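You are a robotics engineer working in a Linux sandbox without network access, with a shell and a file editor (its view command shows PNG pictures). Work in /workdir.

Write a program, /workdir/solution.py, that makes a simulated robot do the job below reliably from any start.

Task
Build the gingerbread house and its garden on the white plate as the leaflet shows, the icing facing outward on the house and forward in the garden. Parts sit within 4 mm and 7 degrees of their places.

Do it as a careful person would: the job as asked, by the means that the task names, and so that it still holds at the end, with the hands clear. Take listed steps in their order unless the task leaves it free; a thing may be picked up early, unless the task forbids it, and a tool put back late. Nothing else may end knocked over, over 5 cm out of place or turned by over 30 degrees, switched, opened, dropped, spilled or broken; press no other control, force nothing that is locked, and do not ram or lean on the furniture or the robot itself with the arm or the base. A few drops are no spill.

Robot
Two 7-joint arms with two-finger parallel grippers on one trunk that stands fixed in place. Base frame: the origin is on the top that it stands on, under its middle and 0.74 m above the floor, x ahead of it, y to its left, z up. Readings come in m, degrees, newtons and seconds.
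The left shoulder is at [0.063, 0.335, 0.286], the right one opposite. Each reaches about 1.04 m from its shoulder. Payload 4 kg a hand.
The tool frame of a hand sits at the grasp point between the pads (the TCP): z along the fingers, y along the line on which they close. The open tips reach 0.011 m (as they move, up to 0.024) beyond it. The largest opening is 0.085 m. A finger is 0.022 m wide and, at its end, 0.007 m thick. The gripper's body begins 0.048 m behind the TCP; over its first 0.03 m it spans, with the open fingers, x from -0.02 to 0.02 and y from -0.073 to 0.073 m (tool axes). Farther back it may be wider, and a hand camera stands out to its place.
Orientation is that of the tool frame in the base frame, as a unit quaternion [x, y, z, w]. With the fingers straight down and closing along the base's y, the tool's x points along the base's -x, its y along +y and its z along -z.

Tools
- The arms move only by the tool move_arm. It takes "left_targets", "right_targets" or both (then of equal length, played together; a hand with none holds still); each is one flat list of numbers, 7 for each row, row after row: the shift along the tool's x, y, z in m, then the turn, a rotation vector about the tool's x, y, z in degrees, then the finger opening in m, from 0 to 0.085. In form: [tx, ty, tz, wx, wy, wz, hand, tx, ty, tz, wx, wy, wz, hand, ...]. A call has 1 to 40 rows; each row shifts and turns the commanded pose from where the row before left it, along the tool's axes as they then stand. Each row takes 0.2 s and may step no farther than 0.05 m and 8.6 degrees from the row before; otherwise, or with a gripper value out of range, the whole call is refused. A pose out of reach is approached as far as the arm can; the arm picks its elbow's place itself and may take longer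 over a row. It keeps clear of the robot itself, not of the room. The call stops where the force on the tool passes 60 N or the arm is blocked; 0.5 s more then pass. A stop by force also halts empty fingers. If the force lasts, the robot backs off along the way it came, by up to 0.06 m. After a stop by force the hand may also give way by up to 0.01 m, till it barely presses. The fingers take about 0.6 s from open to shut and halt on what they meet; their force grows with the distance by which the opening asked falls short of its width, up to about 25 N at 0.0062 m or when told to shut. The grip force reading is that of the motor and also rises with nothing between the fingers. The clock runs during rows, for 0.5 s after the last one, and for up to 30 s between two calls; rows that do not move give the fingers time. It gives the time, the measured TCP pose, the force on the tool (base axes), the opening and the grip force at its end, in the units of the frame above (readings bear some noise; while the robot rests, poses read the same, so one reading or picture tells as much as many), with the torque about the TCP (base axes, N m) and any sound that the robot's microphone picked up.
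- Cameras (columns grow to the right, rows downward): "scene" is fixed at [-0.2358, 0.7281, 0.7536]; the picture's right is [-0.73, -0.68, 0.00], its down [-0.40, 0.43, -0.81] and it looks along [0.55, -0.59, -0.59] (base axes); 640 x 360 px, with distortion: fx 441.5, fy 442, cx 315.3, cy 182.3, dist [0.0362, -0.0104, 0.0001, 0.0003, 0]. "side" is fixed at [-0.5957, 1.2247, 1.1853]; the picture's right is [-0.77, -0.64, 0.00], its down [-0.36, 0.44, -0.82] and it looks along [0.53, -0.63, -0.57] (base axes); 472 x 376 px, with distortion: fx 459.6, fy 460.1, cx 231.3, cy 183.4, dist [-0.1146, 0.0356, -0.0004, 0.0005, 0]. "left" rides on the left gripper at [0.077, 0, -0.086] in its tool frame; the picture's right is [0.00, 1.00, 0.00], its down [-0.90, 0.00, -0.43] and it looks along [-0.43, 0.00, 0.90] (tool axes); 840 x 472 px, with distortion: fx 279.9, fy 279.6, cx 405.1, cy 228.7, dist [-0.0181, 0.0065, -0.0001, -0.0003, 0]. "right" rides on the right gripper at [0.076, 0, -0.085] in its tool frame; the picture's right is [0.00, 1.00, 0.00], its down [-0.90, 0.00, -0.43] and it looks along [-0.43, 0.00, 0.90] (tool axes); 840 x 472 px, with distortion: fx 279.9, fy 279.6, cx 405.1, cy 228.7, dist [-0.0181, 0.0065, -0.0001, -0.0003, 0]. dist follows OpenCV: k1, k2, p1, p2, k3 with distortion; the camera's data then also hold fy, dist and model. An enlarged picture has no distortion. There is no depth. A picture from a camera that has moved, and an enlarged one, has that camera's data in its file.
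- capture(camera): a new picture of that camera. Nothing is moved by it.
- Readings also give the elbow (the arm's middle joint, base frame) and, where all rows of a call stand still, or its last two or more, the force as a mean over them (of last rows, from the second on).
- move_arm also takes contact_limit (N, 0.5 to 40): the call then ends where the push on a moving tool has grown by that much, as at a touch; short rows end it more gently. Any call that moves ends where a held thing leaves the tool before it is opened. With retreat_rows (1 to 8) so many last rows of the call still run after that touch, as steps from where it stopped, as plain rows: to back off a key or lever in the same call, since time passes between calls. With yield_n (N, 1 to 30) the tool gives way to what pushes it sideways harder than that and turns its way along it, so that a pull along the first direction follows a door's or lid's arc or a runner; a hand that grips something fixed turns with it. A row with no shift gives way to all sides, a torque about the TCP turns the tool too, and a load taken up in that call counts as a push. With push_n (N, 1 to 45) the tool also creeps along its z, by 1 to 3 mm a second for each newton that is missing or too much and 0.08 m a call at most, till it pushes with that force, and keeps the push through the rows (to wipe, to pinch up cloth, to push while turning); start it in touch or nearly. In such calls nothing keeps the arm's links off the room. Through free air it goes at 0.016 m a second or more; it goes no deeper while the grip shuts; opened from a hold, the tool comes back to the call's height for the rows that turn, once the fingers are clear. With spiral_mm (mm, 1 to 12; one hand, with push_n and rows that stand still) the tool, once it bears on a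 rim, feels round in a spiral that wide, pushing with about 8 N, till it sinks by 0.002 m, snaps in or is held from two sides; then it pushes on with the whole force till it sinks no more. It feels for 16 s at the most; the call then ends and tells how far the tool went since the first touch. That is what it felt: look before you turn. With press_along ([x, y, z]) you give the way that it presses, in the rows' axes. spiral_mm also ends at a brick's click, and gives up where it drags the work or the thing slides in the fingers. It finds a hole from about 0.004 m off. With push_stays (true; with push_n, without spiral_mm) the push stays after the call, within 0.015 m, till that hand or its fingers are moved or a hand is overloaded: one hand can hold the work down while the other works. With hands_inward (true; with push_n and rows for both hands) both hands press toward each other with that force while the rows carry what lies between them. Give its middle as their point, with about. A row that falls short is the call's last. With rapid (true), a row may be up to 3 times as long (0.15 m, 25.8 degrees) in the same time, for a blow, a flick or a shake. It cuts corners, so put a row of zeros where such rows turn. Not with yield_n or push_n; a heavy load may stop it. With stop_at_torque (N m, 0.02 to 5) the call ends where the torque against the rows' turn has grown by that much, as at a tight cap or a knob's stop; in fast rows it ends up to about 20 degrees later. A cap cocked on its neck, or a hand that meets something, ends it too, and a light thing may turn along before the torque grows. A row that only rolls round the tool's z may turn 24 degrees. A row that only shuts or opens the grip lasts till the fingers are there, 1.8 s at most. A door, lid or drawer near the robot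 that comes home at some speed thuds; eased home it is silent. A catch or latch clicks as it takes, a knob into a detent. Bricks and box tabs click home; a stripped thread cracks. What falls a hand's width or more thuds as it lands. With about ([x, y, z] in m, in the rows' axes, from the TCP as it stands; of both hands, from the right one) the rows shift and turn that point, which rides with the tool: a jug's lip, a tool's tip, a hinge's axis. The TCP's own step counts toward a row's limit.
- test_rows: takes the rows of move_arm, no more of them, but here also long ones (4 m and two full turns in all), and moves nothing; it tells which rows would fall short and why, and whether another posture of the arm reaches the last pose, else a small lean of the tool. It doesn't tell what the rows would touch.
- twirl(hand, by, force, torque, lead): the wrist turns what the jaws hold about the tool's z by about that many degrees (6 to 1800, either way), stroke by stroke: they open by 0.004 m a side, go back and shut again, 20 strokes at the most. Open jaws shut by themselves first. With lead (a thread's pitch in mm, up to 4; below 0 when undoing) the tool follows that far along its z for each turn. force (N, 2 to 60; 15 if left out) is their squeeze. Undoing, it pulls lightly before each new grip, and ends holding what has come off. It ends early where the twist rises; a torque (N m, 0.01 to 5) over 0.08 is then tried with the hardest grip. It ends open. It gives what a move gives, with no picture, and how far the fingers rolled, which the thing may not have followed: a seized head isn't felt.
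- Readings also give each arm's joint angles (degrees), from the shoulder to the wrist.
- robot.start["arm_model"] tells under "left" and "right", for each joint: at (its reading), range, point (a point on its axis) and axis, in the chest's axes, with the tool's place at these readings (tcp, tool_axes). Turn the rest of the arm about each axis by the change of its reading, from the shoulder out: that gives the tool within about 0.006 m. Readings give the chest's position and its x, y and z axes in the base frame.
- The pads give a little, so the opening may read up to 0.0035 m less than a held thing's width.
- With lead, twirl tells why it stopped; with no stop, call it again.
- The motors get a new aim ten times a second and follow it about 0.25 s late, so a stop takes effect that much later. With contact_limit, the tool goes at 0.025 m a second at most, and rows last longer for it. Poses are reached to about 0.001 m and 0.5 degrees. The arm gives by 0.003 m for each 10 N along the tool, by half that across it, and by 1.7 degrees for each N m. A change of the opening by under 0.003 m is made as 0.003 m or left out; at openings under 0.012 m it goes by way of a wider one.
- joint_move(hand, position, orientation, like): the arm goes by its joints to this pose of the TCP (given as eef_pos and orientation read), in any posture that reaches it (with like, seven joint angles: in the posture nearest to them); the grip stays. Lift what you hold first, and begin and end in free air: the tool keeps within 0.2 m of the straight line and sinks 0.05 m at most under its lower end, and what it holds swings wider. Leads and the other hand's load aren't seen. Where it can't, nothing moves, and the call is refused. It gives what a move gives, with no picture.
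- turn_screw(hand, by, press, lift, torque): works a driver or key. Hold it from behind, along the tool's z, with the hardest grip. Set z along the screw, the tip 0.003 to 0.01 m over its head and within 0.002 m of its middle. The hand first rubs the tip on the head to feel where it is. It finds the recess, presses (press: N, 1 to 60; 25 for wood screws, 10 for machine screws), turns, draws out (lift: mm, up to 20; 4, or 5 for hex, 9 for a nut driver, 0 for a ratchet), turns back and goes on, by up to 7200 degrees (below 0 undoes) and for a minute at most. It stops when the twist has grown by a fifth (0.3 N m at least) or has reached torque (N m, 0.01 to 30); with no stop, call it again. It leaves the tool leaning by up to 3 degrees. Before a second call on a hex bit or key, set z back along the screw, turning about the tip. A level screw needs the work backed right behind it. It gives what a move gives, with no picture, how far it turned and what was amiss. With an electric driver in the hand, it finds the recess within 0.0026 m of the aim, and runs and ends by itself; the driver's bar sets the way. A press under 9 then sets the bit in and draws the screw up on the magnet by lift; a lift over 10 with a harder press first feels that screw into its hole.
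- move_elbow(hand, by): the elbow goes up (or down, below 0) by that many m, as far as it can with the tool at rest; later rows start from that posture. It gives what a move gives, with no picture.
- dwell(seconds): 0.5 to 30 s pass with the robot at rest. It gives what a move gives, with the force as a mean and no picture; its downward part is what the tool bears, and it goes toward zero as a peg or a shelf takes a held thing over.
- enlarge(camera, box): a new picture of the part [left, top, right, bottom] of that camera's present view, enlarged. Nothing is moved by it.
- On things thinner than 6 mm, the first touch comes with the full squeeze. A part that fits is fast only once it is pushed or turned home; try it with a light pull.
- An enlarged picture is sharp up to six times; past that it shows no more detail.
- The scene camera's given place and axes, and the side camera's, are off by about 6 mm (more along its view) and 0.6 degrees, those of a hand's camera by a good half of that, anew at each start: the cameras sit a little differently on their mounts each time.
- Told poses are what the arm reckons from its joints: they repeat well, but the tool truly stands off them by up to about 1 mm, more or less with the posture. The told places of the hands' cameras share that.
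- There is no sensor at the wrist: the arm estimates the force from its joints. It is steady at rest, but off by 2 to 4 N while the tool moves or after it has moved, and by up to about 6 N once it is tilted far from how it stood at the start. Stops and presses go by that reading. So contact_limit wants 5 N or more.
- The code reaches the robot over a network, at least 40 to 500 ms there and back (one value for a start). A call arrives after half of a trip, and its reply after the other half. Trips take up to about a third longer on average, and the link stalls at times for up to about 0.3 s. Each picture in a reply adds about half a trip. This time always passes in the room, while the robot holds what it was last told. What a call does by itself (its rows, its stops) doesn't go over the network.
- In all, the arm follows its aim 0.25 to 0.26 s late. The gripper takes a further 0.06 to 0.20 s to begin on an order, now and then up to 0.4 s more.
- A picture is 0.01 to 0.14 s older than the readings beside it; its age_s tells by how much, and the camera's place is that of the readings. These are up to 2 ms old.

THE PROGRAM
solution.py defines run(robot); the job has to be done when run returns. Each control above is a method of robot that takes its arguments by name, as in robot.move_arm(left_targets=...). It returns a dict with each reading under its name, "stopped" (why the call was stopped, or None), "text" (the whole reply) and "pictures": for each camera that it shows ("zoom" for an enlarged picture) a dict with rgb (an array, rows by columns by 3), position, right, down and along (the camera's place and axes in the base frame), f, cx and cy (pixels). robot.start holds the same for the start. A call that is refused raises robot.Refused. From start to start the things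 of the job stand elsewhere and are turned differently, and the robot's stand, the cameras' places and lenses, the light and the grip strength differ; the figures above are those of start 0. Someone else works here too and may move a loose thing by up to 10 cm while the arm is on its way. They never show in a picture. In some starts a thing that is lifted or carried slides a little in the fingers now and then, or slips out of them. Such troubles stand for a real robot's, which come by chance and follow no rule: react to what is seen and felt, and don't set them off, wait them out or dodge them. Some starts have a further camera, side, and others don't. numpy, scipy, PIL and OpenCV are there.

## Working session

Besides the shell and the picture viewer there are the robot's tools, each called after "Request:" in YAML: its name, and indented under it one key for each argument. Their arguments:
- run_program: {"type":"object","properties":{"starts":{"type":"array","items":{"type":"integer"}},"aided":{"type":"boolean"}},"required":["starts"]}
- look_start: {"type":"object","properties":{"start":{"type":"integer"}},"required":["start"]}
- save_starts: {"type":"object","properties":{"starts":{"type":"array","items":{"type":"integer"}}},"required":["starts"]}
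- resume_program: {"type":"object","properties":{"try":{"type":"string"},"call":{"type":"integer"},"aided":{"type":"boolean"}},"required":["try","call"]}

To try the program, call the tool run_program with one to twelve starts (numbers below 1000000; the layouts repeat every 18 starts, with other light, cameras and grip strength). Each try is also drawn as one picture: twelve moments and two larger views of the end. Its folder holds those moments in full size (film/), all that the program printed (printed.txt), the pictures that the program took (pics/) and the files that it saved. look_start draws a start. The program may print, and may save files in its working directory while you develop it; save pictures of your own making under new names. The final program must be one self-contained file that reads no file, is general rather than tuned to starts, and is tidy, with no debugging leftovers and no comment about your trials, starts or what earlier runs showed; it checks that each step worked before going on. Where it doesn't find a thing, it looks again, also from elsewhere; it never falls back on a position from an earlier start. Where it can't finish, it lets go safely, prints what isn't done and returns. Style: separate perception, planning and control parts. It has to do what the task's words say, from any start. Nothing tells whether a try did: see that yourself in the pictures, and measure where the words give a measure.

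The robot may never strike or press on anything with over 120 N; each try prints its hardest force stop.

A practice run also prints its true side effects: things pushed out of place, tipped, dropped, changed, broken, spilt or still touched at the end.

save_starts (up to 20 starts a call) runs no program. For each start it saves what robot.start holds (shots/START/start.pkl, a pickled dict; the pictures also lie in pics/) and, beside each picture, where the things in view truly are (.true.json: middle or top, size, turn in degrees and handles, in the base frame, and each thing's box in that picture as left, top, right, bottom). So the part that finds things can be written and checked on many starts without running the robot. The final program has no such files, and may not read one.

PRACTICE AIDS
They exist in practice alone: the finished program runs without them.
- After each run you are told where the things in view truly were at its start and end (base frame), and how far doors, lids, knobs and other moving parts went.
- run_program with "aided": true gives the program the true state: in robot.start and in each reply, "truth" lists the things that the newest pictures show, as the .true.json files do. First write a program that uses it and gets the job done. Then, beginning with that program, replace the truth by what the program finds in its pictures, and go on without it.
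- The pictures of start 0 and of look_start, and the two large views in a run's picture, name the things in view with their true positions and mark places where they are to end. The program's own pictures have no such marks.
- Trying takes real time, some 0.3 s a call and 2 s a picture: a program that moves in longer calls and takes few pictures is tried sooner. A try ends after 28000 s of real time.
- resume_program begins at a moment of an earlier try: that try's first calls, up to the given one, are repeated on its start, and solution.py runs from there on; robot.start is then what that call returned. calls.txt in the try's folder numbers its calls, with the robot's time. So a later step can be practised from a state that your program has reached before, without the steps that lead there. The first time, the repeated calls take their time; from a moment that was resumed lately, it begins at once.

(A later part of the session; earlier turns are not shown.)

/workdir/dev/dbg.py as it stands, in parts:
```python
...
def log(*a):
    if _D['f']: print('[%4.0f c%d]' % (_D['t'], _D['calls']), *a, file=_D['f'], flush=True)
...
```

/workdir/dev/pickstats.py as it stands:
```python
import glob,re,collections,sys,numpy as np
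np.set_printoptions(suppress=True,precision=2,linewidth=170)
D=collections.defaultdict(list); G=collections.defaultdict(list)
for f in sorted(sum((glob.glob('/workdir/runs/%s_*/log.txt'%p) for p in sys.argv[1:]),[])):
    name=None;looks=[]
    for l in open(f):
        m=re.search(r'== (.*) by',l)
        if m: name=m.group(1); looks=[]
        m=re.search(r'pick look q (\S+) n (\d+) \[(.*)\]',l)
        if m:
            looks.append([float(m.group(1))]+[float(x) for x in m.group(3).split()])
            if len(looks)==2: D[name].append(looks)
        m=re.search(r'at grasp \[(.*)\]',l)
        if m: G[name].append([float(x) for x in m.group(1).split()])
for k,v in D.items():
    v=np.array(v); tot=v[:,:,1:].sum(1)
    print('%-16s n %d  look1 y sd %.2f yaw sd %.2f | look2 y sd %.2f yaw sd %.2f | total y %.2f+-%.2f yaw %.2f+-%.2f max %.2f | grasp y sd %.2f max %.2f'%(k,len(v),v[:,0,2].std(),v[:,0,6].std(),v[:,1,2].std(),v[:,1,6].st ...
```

```bash
cd /workdir; cat > dev/near.py <<'EOF'
import glob,re,sys,collections,numpy as np
tries=collections.defaultdict(list); grips=collections.defaultdict(list)
for f in sorted(sum((glob.glob('/workdir/runs/%s_*/log.txt'%p) for p in sys.argv[1:]),[])):
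    name=None; tag=f.split('/')[-2]; items=[]
    for l in open(f):
        m=re.search(r'== (.*) by',l)
        if m: items.append(dict(name=m.group(1),enter=0,grips=0,first=None))
        if 'enter rise' in l: items[-1]['enter']+=1
        m=re.search(r'grip (\S+) -> (\S+) (\S+) N',l)
        if m:
            items[-1]['grips']+=1; items[-1]['first']=items[-1]['first'] or float(m.group(1))
            if float(m.group(3))>6: print(tag,items[-1]['name'],l.strip())
        m=re.search(r'pick look q (\S+) n (\d+)',l)
        if m and float(m.group(1))<0.6: print(tag,items[-1]['name'],l.strip())
        m=re.search(r'part q (\S+)',l)
        if m and float(m.group(1))<0.5: print(tag,items[-1]['name'],l.strip()[:70])
        m=re.search(r'push (\S+)',l)
        if m and float(m.group(1))>8: print(tag,items[-1]['name'],l.strip()[:60])
        if re.search('TROUBLE|STOPPED|REOPEN|REFUSED|TEXT',l): print(tag,items[-1]['name'] if items else '',l.strip()[:150])
    for it in items:
        k=it['name']+(' (stick)' if 'lolli' in it['name'] and (it['first'] or 99)<10 else '')
        tries[k].append(it['enter']); grips[k].append(it['grips'])
for k in tries: print('%-24s'%k,'entry tries',dict(sorted(collections.Counter(tries[k]).items())),'grip cycles med %d max %d'%(np.median(grips[k]),max(grips[k])))
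EOF
python3 dev/near.py 033; python3 dev/pickstats.py 033 | grep "tree\|fence\|wall"; grep -B18 -A22 TROUBLE runs/033_start119/log.txt | grep "roof\|grip\|pick look\|at grasp" | cut -c1-120
```

```text
033_start111 side wall [ 432 c155] REOPEN side wall
033_start111 roof [ 762 c322]   pick look q 0.14 n 181 [-0.25 -0.01  0.    0.   -0.01  0.  ]
033_start111 roof [ 762 c322] TROUBLE the roof is not where it was
033_start111 yellow lollipop [1441 c641] REOPEN yellow lollipop
033_start111 yellow lollipop [1469 c648]   pick look q 0.58 n 72 [-0.01  0.07 -0.    0.1  -0.05 -2.18]
033_start116 fence [1420 c674] REOPEN fence
033_start117 door gable [ 539 c289] REOPEN door gable
033_start117 fence [1306 c758] REFUSED joint_move it found no way there; nothing moved {'position': array([ 0.15, -0.03,  0.34]), 'like': array([97.46, 19.01,  0.  , 86.
033_start117 fence [1333 c771] REOPEN fence
033_start119 roof [ 560 c268] TROUBLE the fingers did not get hold of the roof
033_start119 roof [ 780 c369] REFUSED joint_move it found no way there; nothing moved {'position': array([ 0.02, -0.27,  0.29]), 'like': array([-153.73,   10.31,    0. 
033_start119 roof [ 791 c374] REFUSED joint_move it found no way there; nothing moved {'position': array([ 0.02, -0.27,  0.29]), 'like': array([-153.73,   10.31,    0. 
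033_start119 roof [ 802 c379] REFUSED joint_move it found no way there; nothing moved {'position': array([ 0.02, -0.27,  0.29]), 'like': array([-153.73,   10.31,    0. 
033_start119 roof [ 807 c382] REFUSED joint_move it found no way there; nothing moved {'position': array([ 0.02, -0.27,  0.29]), 'like': array([-153.73,   10.31,    0. 
033_start119 fence [1552 c759] REOPEN fence
033_start119 fence [1732 c852] REOPEN fence
window gable             entry tries {1: 5, 2: 6, 4: 1} grip cycles med 4 max 7
side wall                entry tries {1: 20, 2: 3, 3: 2} grip cycles med 4 max 7
door gable               entry tries {1: 8, 2: 1, 4: 2, 5: 1, 7: 1} grip cycles med 4 max 6
roof                     entry tries {0: 2, 1: 23, 2: 1} grip cycles med 5 max 24
candy stick              entry tries {1: 12} grip cycles med 4 max 5
tree                     entry tries {1: 17, 2: 6, 4: 1} grip cycles med 4 max 6
yellow lollipop          entry tries {1: 13} grip cycles med 8 max 13
red lollipop             entry tries {0: 5, 1: 12} grip cycles med 8 max 12
fence                    entry tries {1: 25, 2: 3} grip cycles med 4 max 8
gingerbread man          entry tries {1: 9, 2: 3} grip cycles med 7 max 12
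red lollipop (stick)     entry tries {0: 3} grip cycles med 3 max 8
side wall        n 25  look1 y sd 0.62 yaw sd 0.15 | look2 y sd 0.15 yaw sd 0.00 | total y -0.21+-0.57 yaw 0.01+-0.15 max 0.33 | grasp y sd 0.35 max 0.67
tree             n 24  look1 y sd 0.54 yaw sd 0.64 | look2 y sd 0.22 yaw sd 0.00 | total y -0.29+-0.43 yaw -1.01+-0.64 max 2.42 | grasp y sd 0.27 max 0.58
fence            n 28  look1 y sd 0.89 yaw sd 0.23 | look2 y sd 0.18 yaw sd 0.00 | total y 0.73+-0.91 yaw 0.09+-0.23 max 0.83 | grasp y sd 0.26 max 0.71
[ 524 c250]    grip 15.8 -> 15.7 0.1 N
[ 526 c251]    grip 15.8 -> 15.7 0.1 N
[ 528 c252]    grip 15.8 -> 15.7 0.0 N
[ 530 c253]    grip 15.8 -> 15.7 0.1 N
[ 532 c254]    grip 15.8 -> 15.7 0.0 N
[ 534 c255]    grip 15.8 -> 15.7 0.1 N
[ 536 c256]    grip 15.8 -> 15.7 0.0 N
[ 538 c257]    grip 15.8 -> 15.7 0.0 N
[ 540 c258]    grip 15.8 -> 15.7 0.0 N
[ 542 c259]    grip 15.8 -> 15.7 0.1 N
[ 545 c260]    grip 15.8 -> 15.7 0.1 N
[ 547 c261]    grip 15.8 -> 15.7 0.1 N
[ 549 c262]    grip 15.8 -> 15.7 0.0 N
[ 551 c263]    grip 15.8 -> 15.7 0.0 N
[ 553 c264]    grip 15.8 -> 15.7 0.0 N
[ 555 c265]    grip 15.8 -> 15.7 0.2 N
[ 557 c266]    grip 15.8 -> 15.7 0.1 N
[ 559 c267]    grip 15.8 -> 15.7 0.2 N
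[ 560 c268] TROUBLE the fingers did not get hold of the roof
[ 634 c299]    again roof q 0.37 [-6.06  0.    4.35 -0.    1.55 -0.  ]
[ 634 c299]    again roof q 0.98 [ 0.54 -0.    0.28  0.   -0.04  0.  ]
[ 634 c299]    found roof [212.17 228.25  14.17] -1.45 q 0.98 True
[ 634 c299] == roof by right cost 3.9
```

View /workdir/runs/033_start119/film.png

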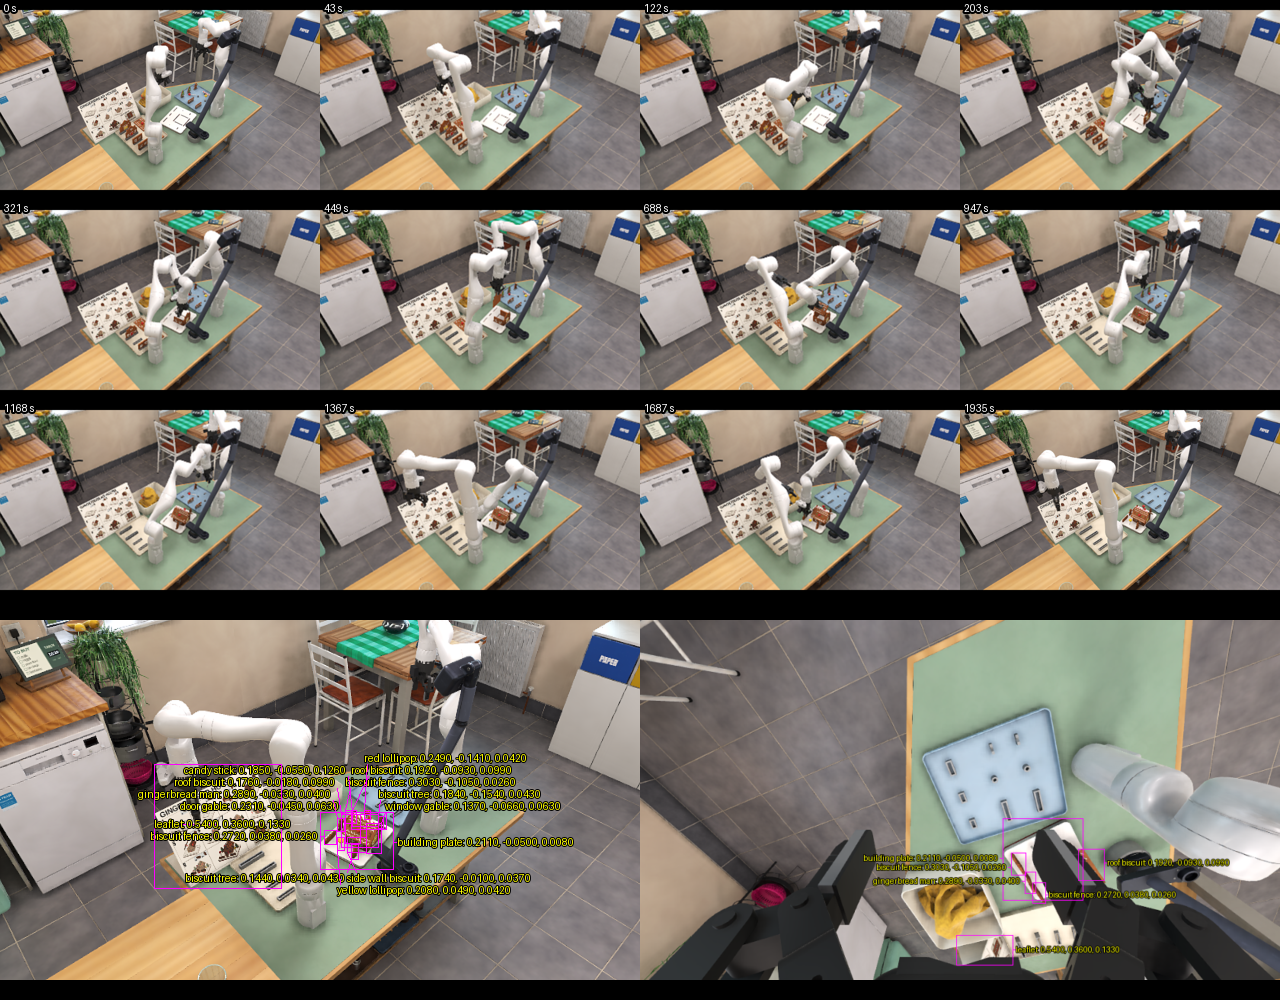

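```bash
cd /workdir && ls && ls runs && python3 dev/near.py 033 | head -60
```

```text
dev
pics
runs
shots
solution.py
src
src_018
src_024
src_025
src_026
src_027
src_033
src_v1
start0
v
002_start11
003_start2
004_start2
005_start2
006_start2
007_start2
008_start2
008_start9
009_start2
009_start21
009_start4
009_start9
010_start2
011_start18
011_start19
011_start20
011_start22
011_start23
011_start24
011_start25
011_start26
011_start3
012_start27
012_start28
012_start29
012_start30
012_start31
012_start32
012_start33
012_start34
012_start35
013_start2
013_start4
014_start2
014_start4
015_start2
016_start0
016_start13
017_start36
017_start37
017_start38
017_start39
017_start40
017_start41
017_start42
017_start43
017_start44
017_start45
017_start46
017_start47
018_start48
018_start49
018_start50
018_start51
018_start52
018_start53
018_start54
018_start59
018_start60
018_start61
018_start64
018_start65
019_start49
020_start49
021_start49
022_start49
023_start49
024_start66
024_start67
024_start68
024_start69
024_start70
024_start71
024_start72
024_start73
024_start74
024_start75
024_start76
024_start77
025_start55
025_start56
025_start57
025_start58
025_start62
025_start63
025_start78
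025_start79
025_start80
025_start81
025_start82
025_start83
026_start84
026_start85
026_start86
026_start87
026_start88
026_start89
026_start90
026_start91
026_start92
026_start93
026_start94
026_start95
027_start100
027_start101
027_start102
027_start103
027_start104
027_start105
027_start106
027_start107
027_start108
027_start97
027_start98
027_start99
028_start99
029_start99
030_start99
031_start99
032_start99
033_start109
033_start110
033_start111
033_start112
033_start113
033_start114
033_start115
033_start116
033_start117
033_start118
033_start119
033_start120
033_start111 side wall [ 432 c155] REOPEN side wall
033_start111 roof [ 762 c322]   pick look q 0.14 n 181 [-0.25 -0.01  0.    0.   -0.01  0.  ]
033_start111 roof [ 762 c322] TROUBLE the roof is not where it was
033_start111 yellow lollipop [1441 c641] REOPEN yellow lollipop
033_start111 yellow lollipop [1469 c648]   pick look q 0.58 n 72 [-0.01  0.07 -0.    0.1  -0.05 -2.18]
033_start116 fence [1420 c674] REOPEN fence
033_start117 door gable [ 539 c289] REOPEN door gable
033_start117 fence [1306 c758] REFUSED joint_move it found no way there; nothing moved {'position': array([ 0.15, -0.03,  0.34]), 'like': array([97.46, 19.01,  0.  , 86.
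033_start117 fence [1333 c771] REOPEN fence
033_start119 roof [ 560 c268] TROUBLE the fingers did not get hold of the roof
033_start119 roof [ 780 c369] REFUSED joint_move it found no way there; nothing moved {'position': array([ 0.02, -0.27,  0.29]), 'like': array([-153.73,   10.31,    0. 
033_start119 roof [ 791 c374] REFUSED joint_move it found no way there; nothing moved {'position': array([ 0.02, -0.27,  0.29]), 'like': array([-153.73,   10.31,    0. 
033_start119 roof [ 802 c379] REFUSED joint_move it found no way there; nothing moved {'position': array([ 0.02, -0.27,  0.29]), 'like': array([-153.73,   10.31,    0. 
033_start119 roof [ 807 c382] REFUSED joint_move it found no way there; nothing moved {'position': array([ 0.02, -0.27,  0.29]), 'like': array([-153.73,   10.31,    0. 
033_start119 fence [1552 c759] REOPEN fence
033_start119 fence [1732 c852] REOPEN fence
window gable             entry tries {1: 5, 2: 6, 4: 1} grip cycles med 4 max 7
side wall                entry tries {1: 20, 2: 3, 3: 2} grip cycles med 4 max 7
door gable               entry tries {1: 8, 2: 1, 4: 2, 5: 1, 7: 1} grip cycles med 4 max 6
roof                     entry tries {0: 2, 1: 23, 2: 1} grip cycles med 5 max 24
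candy stick              entry tries {1: 12} grip cycles med 4 max 5
tree                     entry tries {1: 17, 2: 6, 4: 1} grip cycles med 4 max 6
yellow lollipop          entry tries {1: 13} grip cycles med 8 max 13
red lollipop             entry tries {0: 5, 1: 12} grip cycles med 8 max 12
fence                    entry tries {1: 25, 2: 3} grip cycles med 4 max 8
gingerbread man          entry tries {1: 9, 2: 3} grip cycles med 7 max 12
red lollipop (stick)     entry tries {0: 3} grip cycles med 3 max 8
```

```bash
cd /workdir && cat src/s6_job.py
```

```text
# ==================================================================================================
# The job
# ==================================================================================================

PLATE_SPOTS = np.array([(0.28, -0.02, 0.0), (0.3, 0.2, 0.0), (0.3, -0.25, 0.0), (0.45, 0.0, 0.0)])
TRAY_SPOTS = np.array([(0.3, -0.34, 0.03), (0.3, 0.31, 0.03)])
SEARCH_SPOTS = np.vstack([PLATE_SPOTS, [(0.3, -0.52, 0.0), (0.3, 0.52, 0.0)], TRAY_SPOTS])
ANY_ROLL = (0, 90, 180, 270)


class Crew:
    """The two arms and what they know: moves them about without collisions, and looks for things."""

    def __init__(self, robot):
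        self.arms = [Arm(robot, side) for side in ("right", "left")]
        self.world = World(self.arms)

    def nearest_arm(self, point):
        return min(self.arms, key=lambda arm: (bool(arm.held), length(arm.kinematics.shoulder - point)))

    # ---- Getting about ----

    def try_to_go(self, arm, posture):
        if np.degrees(np.abs(posture - arm.joints).max()) < 1.5:
            return True
        for refused in range(4):
            routes = plan_routes(arm.kinematics, arm.joints, posture, arm.in_tool(), self.world.obstacles(arm))
            route = next(itertools.islice(routes, refused, None), None)
            if route is None or arm.follow(route):
                return route is not None
        return False

    def go_above(self, arm, tool):
        """Brings a hand to free air above a pose, with the other arm out of the way."""
        self.park(self.world.other(arm))
        postures, margins = arm.kinematics.solve(aloft(tool, arm.in_tool())[None])
        if margins[0] < 0 or not self.try_to_go(arm, postures[0]):
            raise Trouble(f"the {arm.side} arm has no free way")

    def try_to_park(self, arm):
        return self.try_to_go(arm, np.r_[REST[:6], arm.joints[6]])

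    def park(self, arm):
        if not self.try_to_park(arm):
            raise Trouble(f"the {arm.side} arm has no free way to its rest")

    def retreat(self):
        """Brings both arms from wherever they are to their rests."""
        for arm in self.arms:
            arm.withdraw()
        for arm in [arm for arm in self.arms if not self.try_to_park(arm)]:
            self.park(arm)

    def take_stand(self, arm, target, eyes, rolls, squints=(0,), other_postures=None):
        """Brings an arm's camera to the best of the eyes that it can reach."""
        if arm.opening < WIDE_OPEN and not arm.held:
            arm.set_opening(WIDE_OPEN)
        obstacles = self.world.obstacles(arm, other_postures=other_postures)
        postures = itertools.islice(plan_views(arm, target, eyes, rolls, squints, obstacles), 12)
        return any(self.try_to_go(arm, posture) for posture in postures)

    def views_of(self, arm, target, stands, distance, radius):
        """Views of a target from about each stand: an azimuth, an elevation and the camera's possible rolls."""
        other, views = self.world.other(arm), []
        self.park(other)
        for azimuth, elevation, rolls in stands:
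            if self.take_stand(arm, target, eyes_near(target, azimuth, elevation, distance), rolls):
                views.append(arm.look(target, radius, join_balls([other.balls(), MAST])))
                keep('view', views[-1])  #DBG
        return views

    def views_around(self, arm, target, distance, radius, elevation=58, azimuths=(140, 90, 0)):
        side = np.sign(arm.kinematics.shoulder[1])
        stands = [(-azimuth * side, elevation, ANY_ROLL) for azimuth in azimuths]
        return self.views_of(arm, target, stands, distance, radius)

    # ---- The plate ----

    def search_plate(self):
        """The plate's pose and the arm that has seen it."""
        known = [plate[:3, 3] for plate in self.world.plates.values()][:1]
        for spot, arm in itertools.product([*known, *PLATE_SPOTS], self.arms[::-1]):
            for view in self.views_of(arm, spot, [(180, 80, ANY_ROLL)], 0.45, 0.24) if not arm.held else []:
                found = find_plate(view, spot, self.world.built)
                log('plate', found.pose[:3, 3] / MM, yaw_of(found.pose), found.quality)  #DBG
                if found.quality > 0.6:
                    return found.pose, arm
        raise Trouble("the plate was not found")

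    def locate_plate(self):
        """Finds the plate and, the first time, how each hand's camera really sits."""
        plate, arm = self.search_plate()
        plates = self.world.plates
        if plates:
            moved = plate @ inverse(plates[arm])
            plates.update({arm: moved @ plates[arm] for arm in self.arms})
        else:
            plates.update({arm: self.calibrate_on(plate, arm) for arm in self.arms[::-1]})

    def calibrate_on(self, plate, arm):
        side = np.sign(arm.kinematics.shoulder[1])
        stands = [(azimuth * side, 62, [roll * side]) for azimuth, roll in ((130, 0), (90, 90), (20, 180), (60, 270))]
        views = self.views_of(arm, plate[:3, 3], stands, 0.33, 0.14)
        if len(views) > 2:
            error, plate, quality = calibrate(views, plate)
            log('cal', arm.side, len(views), plate[:3, 3] / MM, yaw_of(plate), quality, step6(error))  #DBG
            if quality > 0.8:
                arm.correction = arm.correction @ error
                return plate
        raise Trouble("the plate could not be measured")

    # ---- The parts ----

    def survey(self, spot, distance=0.42, radius=0.21):
        """Looks at a spot from three sides: forgets loose parts that are in doubt and finds those that lack."""
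        world, arm = self.world, self.nearest_arm(spot)
        views = self.views_around(arm, spot, distance, radius)
        if len(views) < 2:
            return views
        reconcile(views, world.loose + find_parts(views, spot, world.lacking(), world.parts(arm), 0.4))
        for part in list(world.loose):
            found = refit(part, views, world.parts(arm, part), 2 * MM)
            if sum(edges.expected > 20 for edges in found.traces) > 1:
                log('   again', part.shape.name, 'q %.2f' % found.quality, step6(inverse(part.pose) @ found.pose))  #DBG
                part.pose = found.pose
                if found.quality < 0.7 or not part.sure:
                    world.loose.remove(part)
        found = find_parts(views, spot, world.lacking(), world.parts(arm))
        world.loose += found
        for part in found:
            self.make_out(part, views)
            world.loose.remove(part)
            world.adopt(arm, part)
            if part.centre[0] < 0.5:
                world.far_edge = max(world.far_edge, part.balls[:, 0].max())
        report_parts(found)  #DBG
        return views

    def make_out(self, part, views):
        """Finds out which way a biscuit faces, looking at both its faces if the views don't tell."""
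        arm = self.nearest_arm(part.centre)
        others = self.world.parts(arm, part)
        known = identify(part, views, others)
        if known is None:
            facing = np.degrees(np.arctan2(part.pose[1, 1], part.pose[0, 1]))
            stands = [(facing + about, 48, ANY_ROLL) for about in (0, 180)]
            log('closer look at', part.shape.name)  #DBG
            known = identify(part, self.views_of(arm, part.centre, stands, 0.33, 0.08), others)
        part.sure = known is not None
        if known:
            part.shape, part.pose = known.shape, known.pose

    def take_stock(self):
        """Surveys both trays, and then the rest of the table for as long as a part is lacking."""
        for spot in TRAY_SPOTS:
            self.survey(spot)
        for spot in SEARCH_SPOTS:
            if self.world.lacking():
                self.survey(spot)

    def parts_for(self, place):
        parts = [part for part in self.world.loose if part.shape is place.shape and part.sure]
        if not parts:
            raise Trouble(f"no {place.shape.name} was found")
        return parts

    def inspect(self, places):
        """Looks at built parts from several sides; gives what is seen of those that are not in their places."""
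        world = self.world
        arm = self.nearest_arm(world.plates[self.arms[0]][:3, 3])
        plate, amiss = world.plates[arm], {}
        views = self.views_around(arm, plate[:3, 3] + 40 * MM * UP, 0.36, 0.17, 52, (180, 100, 0, -80))
        for view in views:
            seen = register(view.among(world.parts(arm)), plate, plate[:3, 3])
            if seen is None:
                raise Trouble("the plate is not where it was")
            view.pose = plate @ inverse(seen) @ view.pose
        for place in places:
            others = parts_on(plate, {other: pose for other, pose in world.built.items() if other is not place})
            found = refit_built(place, world.built[place], plate, views, others)
            log('   inspect', place.shape.name, 'q %.2f n %d' % (found.quality, found.in_sight), step6(inverse(plate @ place.pose) @ found.pose))  #DBG
            if found.quality > 0.4 and place.holds(inverse(plate) @ found.pose):
                world.built[place] = inverse(plate) @ found.pose
            elif found.in_sight > 40:
                amiss[place] = Part(place.shape, found.pose, found.quality > GOOD_FIT, plate[:3, :3] @ place.way_out)
        for view in views: keep('inspect', view, [(p.shape, p.pose) for p in world.parts(arm)])  #DBG
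        return amiss


class Pick:
    """Takes a part from where it stands."""

    def __init__(self, crew, transfer):
        self.crew, self.world = crew, crew.world
        self.arm, self.part, self.grasp = transfer.arm, transfer.part, transfer.grasp
        self.views = []

    def tool(self, back=0.0):
        return self.part.pose @ self.grasp.tool @ shift(z=-back)

    def look(self, reach, edge_on=False):
        """Fits the part anew. Edge-on and from close by, a biscuit shows well only where it is across the fingers."""
        part, others = self.part, self.world.parts(self.arm, self.part)
        self.views.append(self.arm.look(part.centre, 0.08))
        if edge_on:
            found = refit(part, self.views[-1:], others, reach, leeway(0, 8, 0, 0, 0, 0), part.pose)
        else:
            found = refit(part, self.views, others, reach)
        latest = Fit(found.pose, found.traces[-1:])
        keep('pick', self.views[-1], [(part.shape, found.pose)], found.traces[-1])  #DBG
        log('  pick look q %.2f n %d' % (latest.quality, latest.in_sight), step6(inverse(part.pose) @ found.pose))  #DBG
        if latest.in_sight > 15 and latest.quality < 0.45:
            raise Trouble(f"the {part.shape.name} is not where it was")
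        part.pose = found.pose

    def approach(self):
        arm = self.arm
        arm.set_opening(self.grasp.grip.width + OPEN_BY)
        self.crew.go_above(arm, self.tool(BACK_OFF))
        self.look(6 * MM)
        if not arm.advance(self.tool(BACK_OFF), 15 * MM):
            raise Trouble("the hand met something on its way down")
        self.look(3 * MM, edge_on=self.grasp.grip is FACE_GRIP)
        if not (arm.advance(self.tool(BACK_OFF - 12 * MM)) and arm.feel_toward(self.tool())):
            if self.part.lies:
                self.world.clutter = join_balls([self.world.clutter, arm.hand(-15 * MM)])
            raise Trouble(f"the fingers met something beside the {self.part.shape.name}")
        log('  at grasp', step6(inverse(self.tool()) @ arm.pose))  #DBG

    def lift(self):
        arm, part, grasp = self.arm, self.part, self.grasp
        if not arm.grip(grasp.grip):
            raise Trouble(f"the fingers did not get hold of the {part.shape.name}")
        held = inverse(arm.pose) @ part.pose
        off_middle = transform(held @ grasp.tool, grasp.spot)[1]
        arm.held, arm.way_back = Part(part.shape, shifted(held, [0, -off_middle, 0])), []
        self.world.loose.remove(part)
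        self.world.clutter = NO_BALLS
        if part.shape is ROOF and abs(part.pose[2, 3] - SKIN - TRAY_FLOOR) < 2.5 * MM:
            self.world.vacant.append(part.centre)
        arm.move(shifted(arm.aim, 16 * MM * part.way_out), 4 * MM)
        arm.withdraw()
        log('  lifted gap %.1f force %.1f' % (arm.gap / MM, arm.squeeze))  #DBG

    def perform(self):
        self.approach()
        self.lift()


class Placing:
    """Brings a held part into its place on the plate, watched from the side by the other arm."""
    HIGH, ENTERED = 16 * MM, 3.6 * MM
    OFFSETS = np.array([(0, 0), (0, 0), (0, 0), (0, 0.4), (0, -0.4), (0.5, 0), (-0.5, 0), (0, 0.8), (0, -0.8)]) * MM

    def __init__(self, crew, transfer):
        self.crew, self.world, self.transfer = crew, crew.world, transfer
        self.arm, self.watcher = transfer.arm, crew.world.other(transfer.arm)
        self.place, self.name = transfer.place, transfer.place.shape.name
        self.plates, self.watched = dict(self.world.plates), False
        self.lined_up = self.place.depth + self.place.clear
        self.offset, self.drift = np.zeros(3), 0.0

    # ---- Poses, by their height over the part's seat ----

    @property
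    def plate(self):
        return self.plates[self.arm]

    @property
    def way_out(self):
        return self.plate[:3, :3] @ self.place.way_out

    def part_at(self, height, aside=False):
        away = height * self.place.way_out + aside * np.array(self.place.aside) + self.offset
        return self.plate @ shifted(self.transfer.goal, away)

    def tool_at(self, height, aside=False):
        return self.part_at(height, aside) @ inverse(self.arm.held.pose)

    def waiting_tool(self):
        return self.tool_at(self.place.depth + self.HIGH, aside=True)

    # ---- Measuring ----

    def post_watcher(self, other_eye=None):
        """Brings the watcher to where it sees the part across the holding hand's line of sight, or another."""
        arm, high = self.arm, self.waiting_tool()
        low, seated = self.tool_at(self.lined_up), self.tool_at(0)
        sweep = [arm.pose, shifted(high, (arm.pose - high)[:3, 3] / 2), high, seated, seated @ shift(z=-BACK_OFF)]
        standing = join_balls([part.balls[::3] for part in parts_on(self.plate, self.world.built)])
        blockers = join_balls([standing, MAST, move_balls(low, hand_balls(arm.opening))])
        part = Part(self.place.shape, low @ arm.held.pose)
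        backdrop = standing if part.shape in (ROOF, *UPRIGHT_BISCUITS) else NO_BALLS
        other_eye = transform(low, arm.camera[:3, 3]) if other_eye is None else other_eye
        foot, eyes = eyes_beside(part, other_eye, blockers, backdrop)
        eyes = [(eye, cost + 2 * sum(angle_between(eye - foot, old - foot) < 20 for old in self.transfer.eyes_tried))
                for eye, cost in eyes]
        postures = arm.kinematics.solve(np.array(sweep))[0]
        posted = self.crew.take_stand(self.watcher, foot + 50 * MM * UP, eyes, ANY_ROLL, (-25, 0, 25), postures)
        self.transfer.eyes_tried.append(self.watcher.eye)
        self.plates[self.watcher] = self.world.plates[self.watcher]
        log('  watcher', posted, self.transfer.eyes_tried[-1] - foot)  #DBG
        return posted

    def views(self, part, across):
        """Both cameras' views of a part, each set right by where it shows the plate.

        If an eye is given to look across, the watcher moves on and adds a view from a second stand.
        """
        target, views = part.centre, []
        radius = max(np.ptp(part.balls[:, :3], axis=0).max() / 2 + 12 * MM, 55 * MM)
        for arm in [self.arm] + [self.watcher] * self.watched * (1 if across is None else 2):
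            if len(views) == 2:
                self.post_watcher(across)
            view = arm.look(target, radius, self.world.other(arm).hand())
            plate = register(view.among(self.world.parts(arm) + [part]), self.plates[arm], target)
            view.plate_trace = _D['plate_trace']  #DBG
            if plate is None:
                keep('lost', view)  #DBG
                raise Trouble("the plate is not where it was")
            self.plates[arm] = plate
            view.pose = self.plate @ inverse(plate) @ view.pose
            views.append(view)
        return views

    def find(self, part, reach, blockers=NO_BALLS, flat=False, search=False, across=None):
        """Fits the part that is, or has just been, between the fingers.

        A part that hangs flat between the pads is square to them. A search allows for a slide.
        """
        views = [view.among(parts_on(self.plate, self.world.built), blockers) for view in self.views(part, across)]
        frame, askew = self.arm.pose @ shift(*self.transfer.grasp.spot), 0.22 if flat else 2
        local = inverse(frame) @ part.pose

        def fit_from(slide):
            guess = frame @ slide @ (squared(local) if flat else local)
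            return fit(part.shape, guess, views, leeway(4, 2, 4, askew, 5, askew), reach, frame)

        found = fit_from(np.eye(4))
        if search and found.quality < 0.6:
            slides = [shift(z=z * MM) @ turn("y", angle) for z in (0, 8) for angle in (-30, -15, 0, 15, 30)]
            slid = best_of(map(fit_from, slides[:2] + slides[3:]))
            found = slid if slid.quality > found.quality + 0.15 else found
        for view, edges in zip(views, found.traces):  #DBG
            keep('put', view, [(part.shape, found.pose)], edges)  #DBG
        log('   part q %.2f' % found.quality, [(e.matches(), e.expected) for e in found.traces], step6(inverse(part.pose) @ found.pose), 'from seat', step6(inverse(self.part_at(0)) @ found.pose))  #DBG
        return found

    def measure(self, reach, search=False, second_opinion=False):
        """Finds anew how the part sits in the fingers; gives by how much that has changed."""
        part = self.arm.carried
        blind = sight_share(part, self.arm.eye) < 0.4
        across = self.watcher.eye if blind else self.arm.eye if second_opinion else None
        found = self.find(part, reach, flat=self.transfer.grasp.grip is FACE_GRIP, search=search, across=across)
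        if found.quality < 0.35:
            if self.arm.squeeze < WEAK_GRIP / 2:
                self.arm.note_loss()
            raise Trouble(f"the {self.name} is not seen in the fingers")
        self.arm.held.pose = inverse(self.arm.pose) @ found.pose
        return length((Part(part.shape, found.pose).balls - part.balls)[:, :3]).max()

    # ---- Moving ----

    def hover(self):
        for _ in range(3):
            self.crew.go_above(self.arm, self.waiting_tool())
            self.watched = self.post_watcher()
            if self.measure(8 * MM, search=True) < 12 * MM:
                return
        raise Trouble(f"the {self.name} does not keep still in the fingers")

    def lower(self):
        arm, waiting = self.arm, self.waiting_tool()
        if not (arm.advance(shifted(waiting, 70 * MM * UP), 15 * MM) and arm.feel_toward(waiting)):
            raise Trouble(f"the {self.name} met something on its way down")
        if self.measure(4 * MM, search=True) > 3 * MM:
            arm.move(self.waiting_tool(), 5 * MM)
        arm.advance(self.tool_at(self.lined_up + 2 * MM, aside=True), 5 * MM)

    def descend(self, heights, give):
        """Lowers the part by steps, until the arm's lag and the push that it feels come to so much give."""
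        arm, force = self.arm, self.arm.force
        for height in dict.fromkeys(np.maximum(heights, self.place.drop)):
            tool = self.tool_at(height)
            arm.move(tool, 2 * MM)
            lag, push = dot((arm.pose - tool)[:3, 3], self.way_out), dot(arm.force - force, self.way_out)
            log('    h %.1f lag %.1f push %.1f' % (height / MM, lag / MM, push), step6(inverse(self.part_at(height)) @ arm.carried.pose), 'F', arm.force, 'g %.1f/%.1f' % (arm.gap / MM, arm.squeeze))  #DBG
            if arm.stopped or lag > give / 3 and lag + GIVE_PER_NEWTON * push > give:
                return

    def line_up(self, second_opinion):
        """Hangs the part just above its place and measures it there."""
        for _ in range(3):
            self.arm.move(self.tool_at(self.lined_up), 4 * MM)
            if self.measure(3 * MM, second_opinion=second_opinion) < 2.5 * MM:
                return

    def enter(self, offset):
        """Tries to bring the part past the rim of its place; true if it is seen to be in, else it is lifted again."""
        arm, depth, along = self.arm, self.place.depth, self.transfer.goal[:3, 0]
        above = arm.aim
        self.offset = (offset[0] + self.drift) * along + offset[1] * np.cross(self.place.way_out, along)
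        self.descend([depth + MM], 2.2 * MM)
        self.descend([depth - 1.6 * MM, depth - self.ENTERED], 1.3 * MM)
        wanted = Part(self.place.shape, self.part_at(depth - self.ENTERED))
        found = self.find(arm.carried, 4 * MM, holder_balls(Part(wanted.shape, self.part_at(0))))
        off = (Part(wanted.shape, found.pose).balls - wanted.balls)[:, :3]
        log('  enter rise %.1f far %.1f' % (dot(off.mean(0), self.way_out) / MM, length(off).max() / MM))  #DBG
        if found.quality > 0.35 and dot(off.mean(0), self.way_out) < 1.9 * MM and length(off).max() < 3.6 * MM:
            return True
        if found.quality > 0.7 and wanted.shape in UPRIGHT_BISCUITS:
            self.allow_for_catch(found.pose)
        arm.move(above, 4 * MM)
        return False

    def allow_for_catch(self, pose):
        """A biscuit that has swung in the fingers is caught at the end of its slot where it is higher."""
        self.arm.held.pose = inverse(self.arm.pose) @ pose
        slope = dot(pose[:3, 0], self.way_out)
        if abs(slope) > np.radians(1.8):
            self.drift -= 0.35 * MM * np.sign(slope)

    def insert(self):
        self.arm.way_back.append(self.tool_at(self.lined_up + 2 * MM))
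        for tries, offset in enumerate(self.OFFSETS):
            self.line_up(second_opinion=tries in (2, 5))
            if self.enter(offset):
                return self.descend([self.place.depth - 7 * MM, 0.0], 2.2 * MM)
        raise Trouble(f"the {self.name} does not go into its place")

    def let_go(self):
        """Releases the part and backs off; true if the part is then seen in its place."""
        arm, part = self.arm, self.arm.carried
        self.offset = np.zeros(3)
        self.world.built[self.place] = inverse(self.plate) @ part.pose
        arm.way_back = [arm.aim @ shift(z=-BACK_OFF)]
        arm.release()
        arm.move(arm.way_back.pop(), 6 * MM)
        seated = self.world.built.pop(self.place)
        try:
            found = self.find(Part(part.shape, self.part_at(0)), 4 * MM, holder_balls(part))
            seated = inverse(self.plate) @ found.pose
        finally:
            self.world.built[self.place] = seated
        self.crew.try_to_park(self.watcher)
        arm.withdraw()
        return found.quality > 0.45 and self.place.holds(seated)

    def perform(self):
        self.hover()
        self.lower()
        self.insert()
        return self.let_go()


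class Job:
    """Works through the leaflet. After a setback it backs off, looks at everything anew and carries on."""

    def __init__(self, robot):
        self.crew = Crew(robot)
        self.world, self.transfer = self.crew.world, None
        self.amiss = []

    def carry_on(self):
        self.crew.retreat()
        self.crew.locate_plate()
        if self.transfer and self.transfer.arm.held:
            self.deliver()
        self.transfer = None
        self.crew.take_stock()
        for _ in range(2 * len(ALL_PLACES)):
            if self.world.open_places():
                self.transfer = self.plan(self.world.open_places())
                log('== %s by %s cost %.1f' % (self.transfer.part.shape.name, self.transfer.arm.side, self.transfer.cost))  #DBG
                Pick(self.crew, self.transfer).perform()
                self.deliver()
                save_state(self)  #DBG
            elif self.review(ALL_PLACES, fixed=BEARING_PLACES):
                return

    def plan(self, places):
        """The next transfer. A lying lollipop may have rolled, and may have to be laid elsewhere first."""
        crew, world, place = self.crew, self.world, places[0]
        if place.shape not in LOLLIPOPS or not crew.parts_for(place)[0].lies:
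            alike = [other for other in places if other.shape is place.shape]
            transfer = plan_next(world, crew.parts_for(place), alike)
        else:
            views = crew.survey(crew.parts_for(place)[0].centre, 0.3, 0.11)
            part = crew.parts_for(place)[0]
            felt = world.clutter
            world.clutter = join_balls([felt, find_clutter(views, part, world.parts(crew.arms[0], part))])
            keep('clutter', views[-1], [(part.shape, part.pose)], dots=world.clutter[:, :3])  #DBG
            transfer = plan_from_lying(world, part, place)
            if transfer is None:
                world.clutter = NO_BALLS
                transfer = plan_from_lying(world, part, place)
        if transfer is None:
            raise Trouble(f"no way was found to bring the {place.shape.name} to its place")
        return transfer

    def deliver(self):
        """Brings the held part to its place. After several setbacks, one that can lie is put back for a new grip."""
        transfer = self.transfer
        setbacks = self.world.failed.count(transfer)
        if setbacks == 2:
            transfer.arm.held.pose = inverse(transfer.grasp.tool)
        if setbacks > 3 and transfer.part.shape not in UPRIGHT_BISCUITS:
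            self.lay_down(transfer.part.pose)
        elif transfer.place not in ALL_PLACES:
            self.lay_down(transfer.goal)
        elif not Placing(self.crew, transfer).perform():
            self.review([transfer.place])
        self.transfer = None

    def lay_down(self, pose):
        arm = self.transfer.arm
        tool = pose @ inverse(arm.held.pose)
        self.crew.go_above(arm, tool)
        arm.advance(shifted(tool, 30 * MM * UP), 15 * MM)
        arm.feel_toward(tool)
        self.world.loose.append(arm.carried)
        arm.way_back = [arm.aim @ shift(z=-BACK_OFF)]
        arm.release()
        arm.withdraw()

    def review(self, places, fixed=()):
        """Inspects places and reopens those that are amiss, unless they are fixed; true if none is reopened."""
        amiss = self.crew.inspect(places)
        self.amiss = [place for place in amiss if place in fixed]
        reopened = [place for place in amiss if place not in fixed]
        for place in reopened:
            log('REOPEN', place.shape.name)  #DBG
            del self.world.built[place]
            self.world.loose += [amiss[place]] * amiss[place].sure
        return not reopened

    def note_setback(self):
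        if self.transfer:
            self.world.failed.append(self.transfer)

    def wind_up(self):
        """Puts back what is still held and takes the hands away."""
        self.crew.retreat()
        if self.transfer and self.transfer.arm.held:
            self.lay_down(self.transfer.part.pose)
            self.crew.retreat()

    def undone(self):
        return [place.shape.name for place in ALL_PLACES if place not in self.world.built or place in self.amiss]


def run(robot):
    begin(robot)  #DBG
    job = Job(robot)
    restore(job)  #DBG
    setbacks = Counter()
    while max(setbacks.values(), default=0) < 7 and setbacks.total() < 25:
        try:
            job.carry_on()
            break
        except (Trouble, robot.Refused) as trouble:
            print("Setback:", trouble)
            log('TROUBLE', trouble)  #DBG
            setbacks[len(job.world.built)] += 1
            job.note_setback()
            if give_up(setbacks): break  #DBG
    for _ in range(3):
        try:
            job.wind_up()
            break
        except (Trouble, robot.Refused) as trouble:
            print("Setback while winding up:", trouble)
    print("Not done: " + ", ".join(job.undone()) if job.undone() else "The house and its garden are built.")
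    log('END', job.undone())  #DBG
```

```bash
cd /workdir && for p in "111 155" "111 641" "116 674" "117 289" "117 771" "119 759" "119 852"; do set -- $p; echo "=== $1 $2"; grep -n -B14 "c$2\] REOPEN" runs/033_start$1/log.txt | cut -c1-230; done
```

```text
=== 111 155
121-[ 390 c138]    part q 0.98 [(107, 109), (97, 100)] [-5.47  0.21  6.17  0.03  8.78  0.04] from seat [-4.08 -0.06  6.04  0.06  8.78  0.28]
122-[ 414 c146]    > k040_view
123-[ 419 c149]    > k041_view
124-[ 425 c152]    > k042_view
125-[ 432 c155]    > k043_view
126-[ 432 c155]    plate q 0.94 n 613 [ 0.23  1.05  0.25  0.01 -0.04 -0.24]
127-[ 432 c155]    plate q 0.96 n 619 [-0.21  1.58  0.25  0.03 -0.04 -0.25]
128-[ 432 c155]    plate q 0.95 n 593 [-0.51  1.24  0.02 -0.   -0.05 -0.2 ]
129-[ 432 c155]    plate q 0.95 n 686 [-0.04  1.08  0.29 -0.11  0.   -0.23]
130-[ 432 c155]    inspect side wall q 0.96 n 333 [-4.   -0.1   6.06 -0.05  8.83  0.3 ]
131-[ 432 c155]    > k044_inspect
132-[ 432 c155]    > k045_inspect
133-[ 432 c155]    > k046_inspect
134-[ 432 c155]    > k047_inspect
135:[ 432 c155] REOPEN side wall
=== 111 641
615-[1403 c624]    part q 0.79 [(48, 48), (74, 107)] [-2.61  6.22  1.44  1.53  2.54 -0.14] from seat [-2.71  6.13  1.31  1.53  2.55 -0.13]
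616-[1422 c632]    > k182_view
617-[1428 c635]    > k183_view
618-[1434 c638]    > k184_view
619-[1441 c641]    > k185_view
620-[1441 c641]    plate q 0.95 n 357 [-0.49 -0.11  0.21 -0.07 -0.06  0.01]
621-[1441 c641]    plate q 0.92 n 354 [-0.58  0.23  0.1   0.05 -0.05 -0.01]
622-[1441 c641]    plate q 0.92 n 331 [-1.01 -0.34 -0.14 -0.01 -0.06  0.02]
623-[1441 c641]    plate q 0.85 n 283 [-0.6  -0.27  0.08 -0.08 -0.02 -0.01]
624-[1441 c641]    inspect yellow lollipop q 0.79 n 309 [ -0.6   -6.06   1.29  -2.91   2.5  149.85]
625-[1441 c641]    > k186_inspect
626-[1441 c641]    > k187_inspect
627-[1441 c641]    > k188_inspect
628-[1441 c641]    > k189_inspect
629:[1441 c641] REOPEN yellow lollipop
=== 116 674
647-[1377 c657]    part q 0.97 [(90, 90), (73, 78)] [-4.32 -1.02  6.34 -0.49 10.8   0.33] from seat [-4.12 -0.71  6.46 -0.47 10.81  0.33]
648-[1401 c665]    > k184_view
649-[1407 c668]    > k185_view
650-[1413 c671]    > k186_view
651-[1420 c674]    > k187_view
652-[1420 c674]    plate q 0.84 n 258 [ 0.01  0.52 -0.13 -0.07 -0.03 -0.  ]
653-[1420 c674]    plate q 0.90 n 271 [ 0.33  0.23  0.3  -0.04  0.03 -0.06]
654-[1420 c674]    plate q 0.87 n 295 [ 0.01 -0.73  0.83  0.02 -0.01 -0.01]
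655-[1420 c674]    plate q 0.90 n 300 [-0.89  0.57  0.18 -0.07 -0.14  0.05]
656-[1420 c674]    inspect fence q 0.93 n 280 [-3.99 -0.67  6.33 -0.56 10.56  0.19]
657-[1420 c674]    > k188_inspect
658-[1420 c674]    > k189_inspect
659-[1420 c674]    > k190_inspect
660-[1420 c674]    > k191_inspect
661:[1420 c674] REOPEN fence
=== 117 289
280-[ 512 c273]    part q 0.92 [(137, 147), (132, 146)] [-11.82  -0.25   6.08  -0.04   7.18   0.23] from seat [-12.06  -0.41   5.96  -0.04   7.17   0.23]
281-[ 525 c280]    > k085_view
282-[ 529 c283]    > k086_view
283-[ 534 c286]    > k087_view
284-[ 539 c289]    > k088_view
285-[ 539 c289]    plate q 0.92 n 458 [-0.07 -0.26  0.22  0.01 -0.05  0.01]
286-[ 539 c289]    plate q 0.95 n 431 [ 0.02  0.16  0.17  0.01  0.03 -0.06]
287-[ 539 c289]    plate q 0.92 n 459 [-0.21  0.25  0.16  0.05 -0.01  0.  ]
288-[ 539 c289]    plate q 0.95 n 543 [-0.47  0.35  0.03 -0.01 -0.06  0.05]
289-[ 539 c289]    inspect door gable q 0.93 n 404 [-11.92  -0.6    6.04  -0.26   7.11  -0.18]
290-[ 539 c289]    > k089_inspect
291-[ 539 c289]    > k090_inspect
292-[ 539 c289]    > k091_inspect
293-[ 539 c289]    > k092_inspect
294:[ 539 c289] REOPEN door gable
=== 117 771
754-[1304 c756]    > k215_view
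755-[1306 c758] REFUSED joint_move it found no way there; nothing moved {'position': array([ 0.15, -0.03,  0.34]), 'like': array([97.46, 19.01,  0.  , 86.23, 25.63, 93.69, -6.71])}
756-[1323 c765]    > k216_view
757-[1327 c768]    > k217_view
758-[1333 c771]    > k218_view
759-[1333 c771]    plate q 0.88 n 297 [ 0.31 -0.14  0.63 -0.01  0.01 -0.04]
760-[1333 c771]    plate q 0.93 n 289 [ 0.18  0.03  0.27 -0.    0.02 -0.03]
761-[1333 c771]    plate q 0.85 n 245 [-0.04  0.36  0.11  0.03 -0.01 -0.01]
762-[1333 c771]    plate q 0.90 n 332 [-0.39  0.26  0.31  0.   -0.12  0.03]
763-[1333 c771]    inspect fence q 0.93 n 279 [  3.55   0.29   5.84   0.12 -10.42   0.3 ]
764-[1333 c771]    > k219_inspect
765-[1333 c771]    > k220_inspect
766-[1333 c771]    > k221_inspect
767-[1333 c771]    > k222_inspect
768:[1333 c771] REOPEN fence
=== 119 759
691-[1515 c744]    part q 0.96 [(107, 112), (74, 77)] [-3.53 -0.21  6.58 -0.54 10.83  0.16] from seat [-3.57 -0.56  6.4  -0.55 10.8   0.11]
692-[1540 c753]    > k191_view
693-[1544 c755]    > k192_view
694-[1548 c757]    > k193_view
695-[1552 c759]    > k194_view
696-[1552 c759]    plate q 0.88 n 298 [-0.76  1.3   0.13 -0.11  0.04 -0.01]
697-[1552 c759]    plate q 0.91 n 331 [ 0.76  1.75 -0.42 -0.07  0.08 -0.02]
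698-[1552 c759]    plate q 0.87 n 284 [ 1.67  0.35  0.18  0.06 -0.03 -0.06]
699-[1552 c759]    plate q 0.89 n 262 [ 0.41 -0.34  0.16 -0.03 -0.08 -0.08]
700-[1552 c759]    inspect fence q 0.91 n 279 [-3.88 -0.85  6.01 -0.81 10.69 -0.08]
701-[1552 c759]    > k195_inspect
702-[1552 c759]    > k196_inspect
703-[1552 c759]    > k197_inspect
704-[1552 c759]    > k198_inspect
705:[1552 c759] REOPEN fence
=== 119 852
792-[1706 c840]    part q 0.93 [(103, 107), (62, 70)] [  3.15  -0.79   6.06  -0.68 -10.42   0.31] from seat [  3.18  -0.65   6.07  -0.68 -10.44   0.28]
793-[1719 c846]    > k223_view
794-[1724 c848]    > k224_view
795-[1728 c850]    > k225_view
796-[1732 c852]    > k226_view
797-[1732 c852]    plate q 0.84 n 264 [-0.85  1.1   0.24 -0.06  0.01 -0.06]
798-[1732 c852]    plate q 0.90 n 284 [ 0.64  1.38  0.2  -0.04  0.06 -0.11]
799-[1732 c852]    plate q 0.85 n 242 [ 1.32 -0.06  0.68  0.08 -0.01 -0.1 ]
800-[1732 c852]    plate q 0.86 n 199 [ 0.44 -0.41  0.23 -0.02 -0.08 -0.13]
801-[1732 c852]    inspect fence q 0.93 n 287 [  3.42  -0.71   5.91  -0.62 -10.51  -0.05]
802-[1732 c852]    > k227_inspect
803-[1732 c852]    > k228_inspect
804-[1732 c852]    > k229_inspect
805-[1732 c852]    > k230_inspect
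806:[1732 c852] REOPEN fence
```

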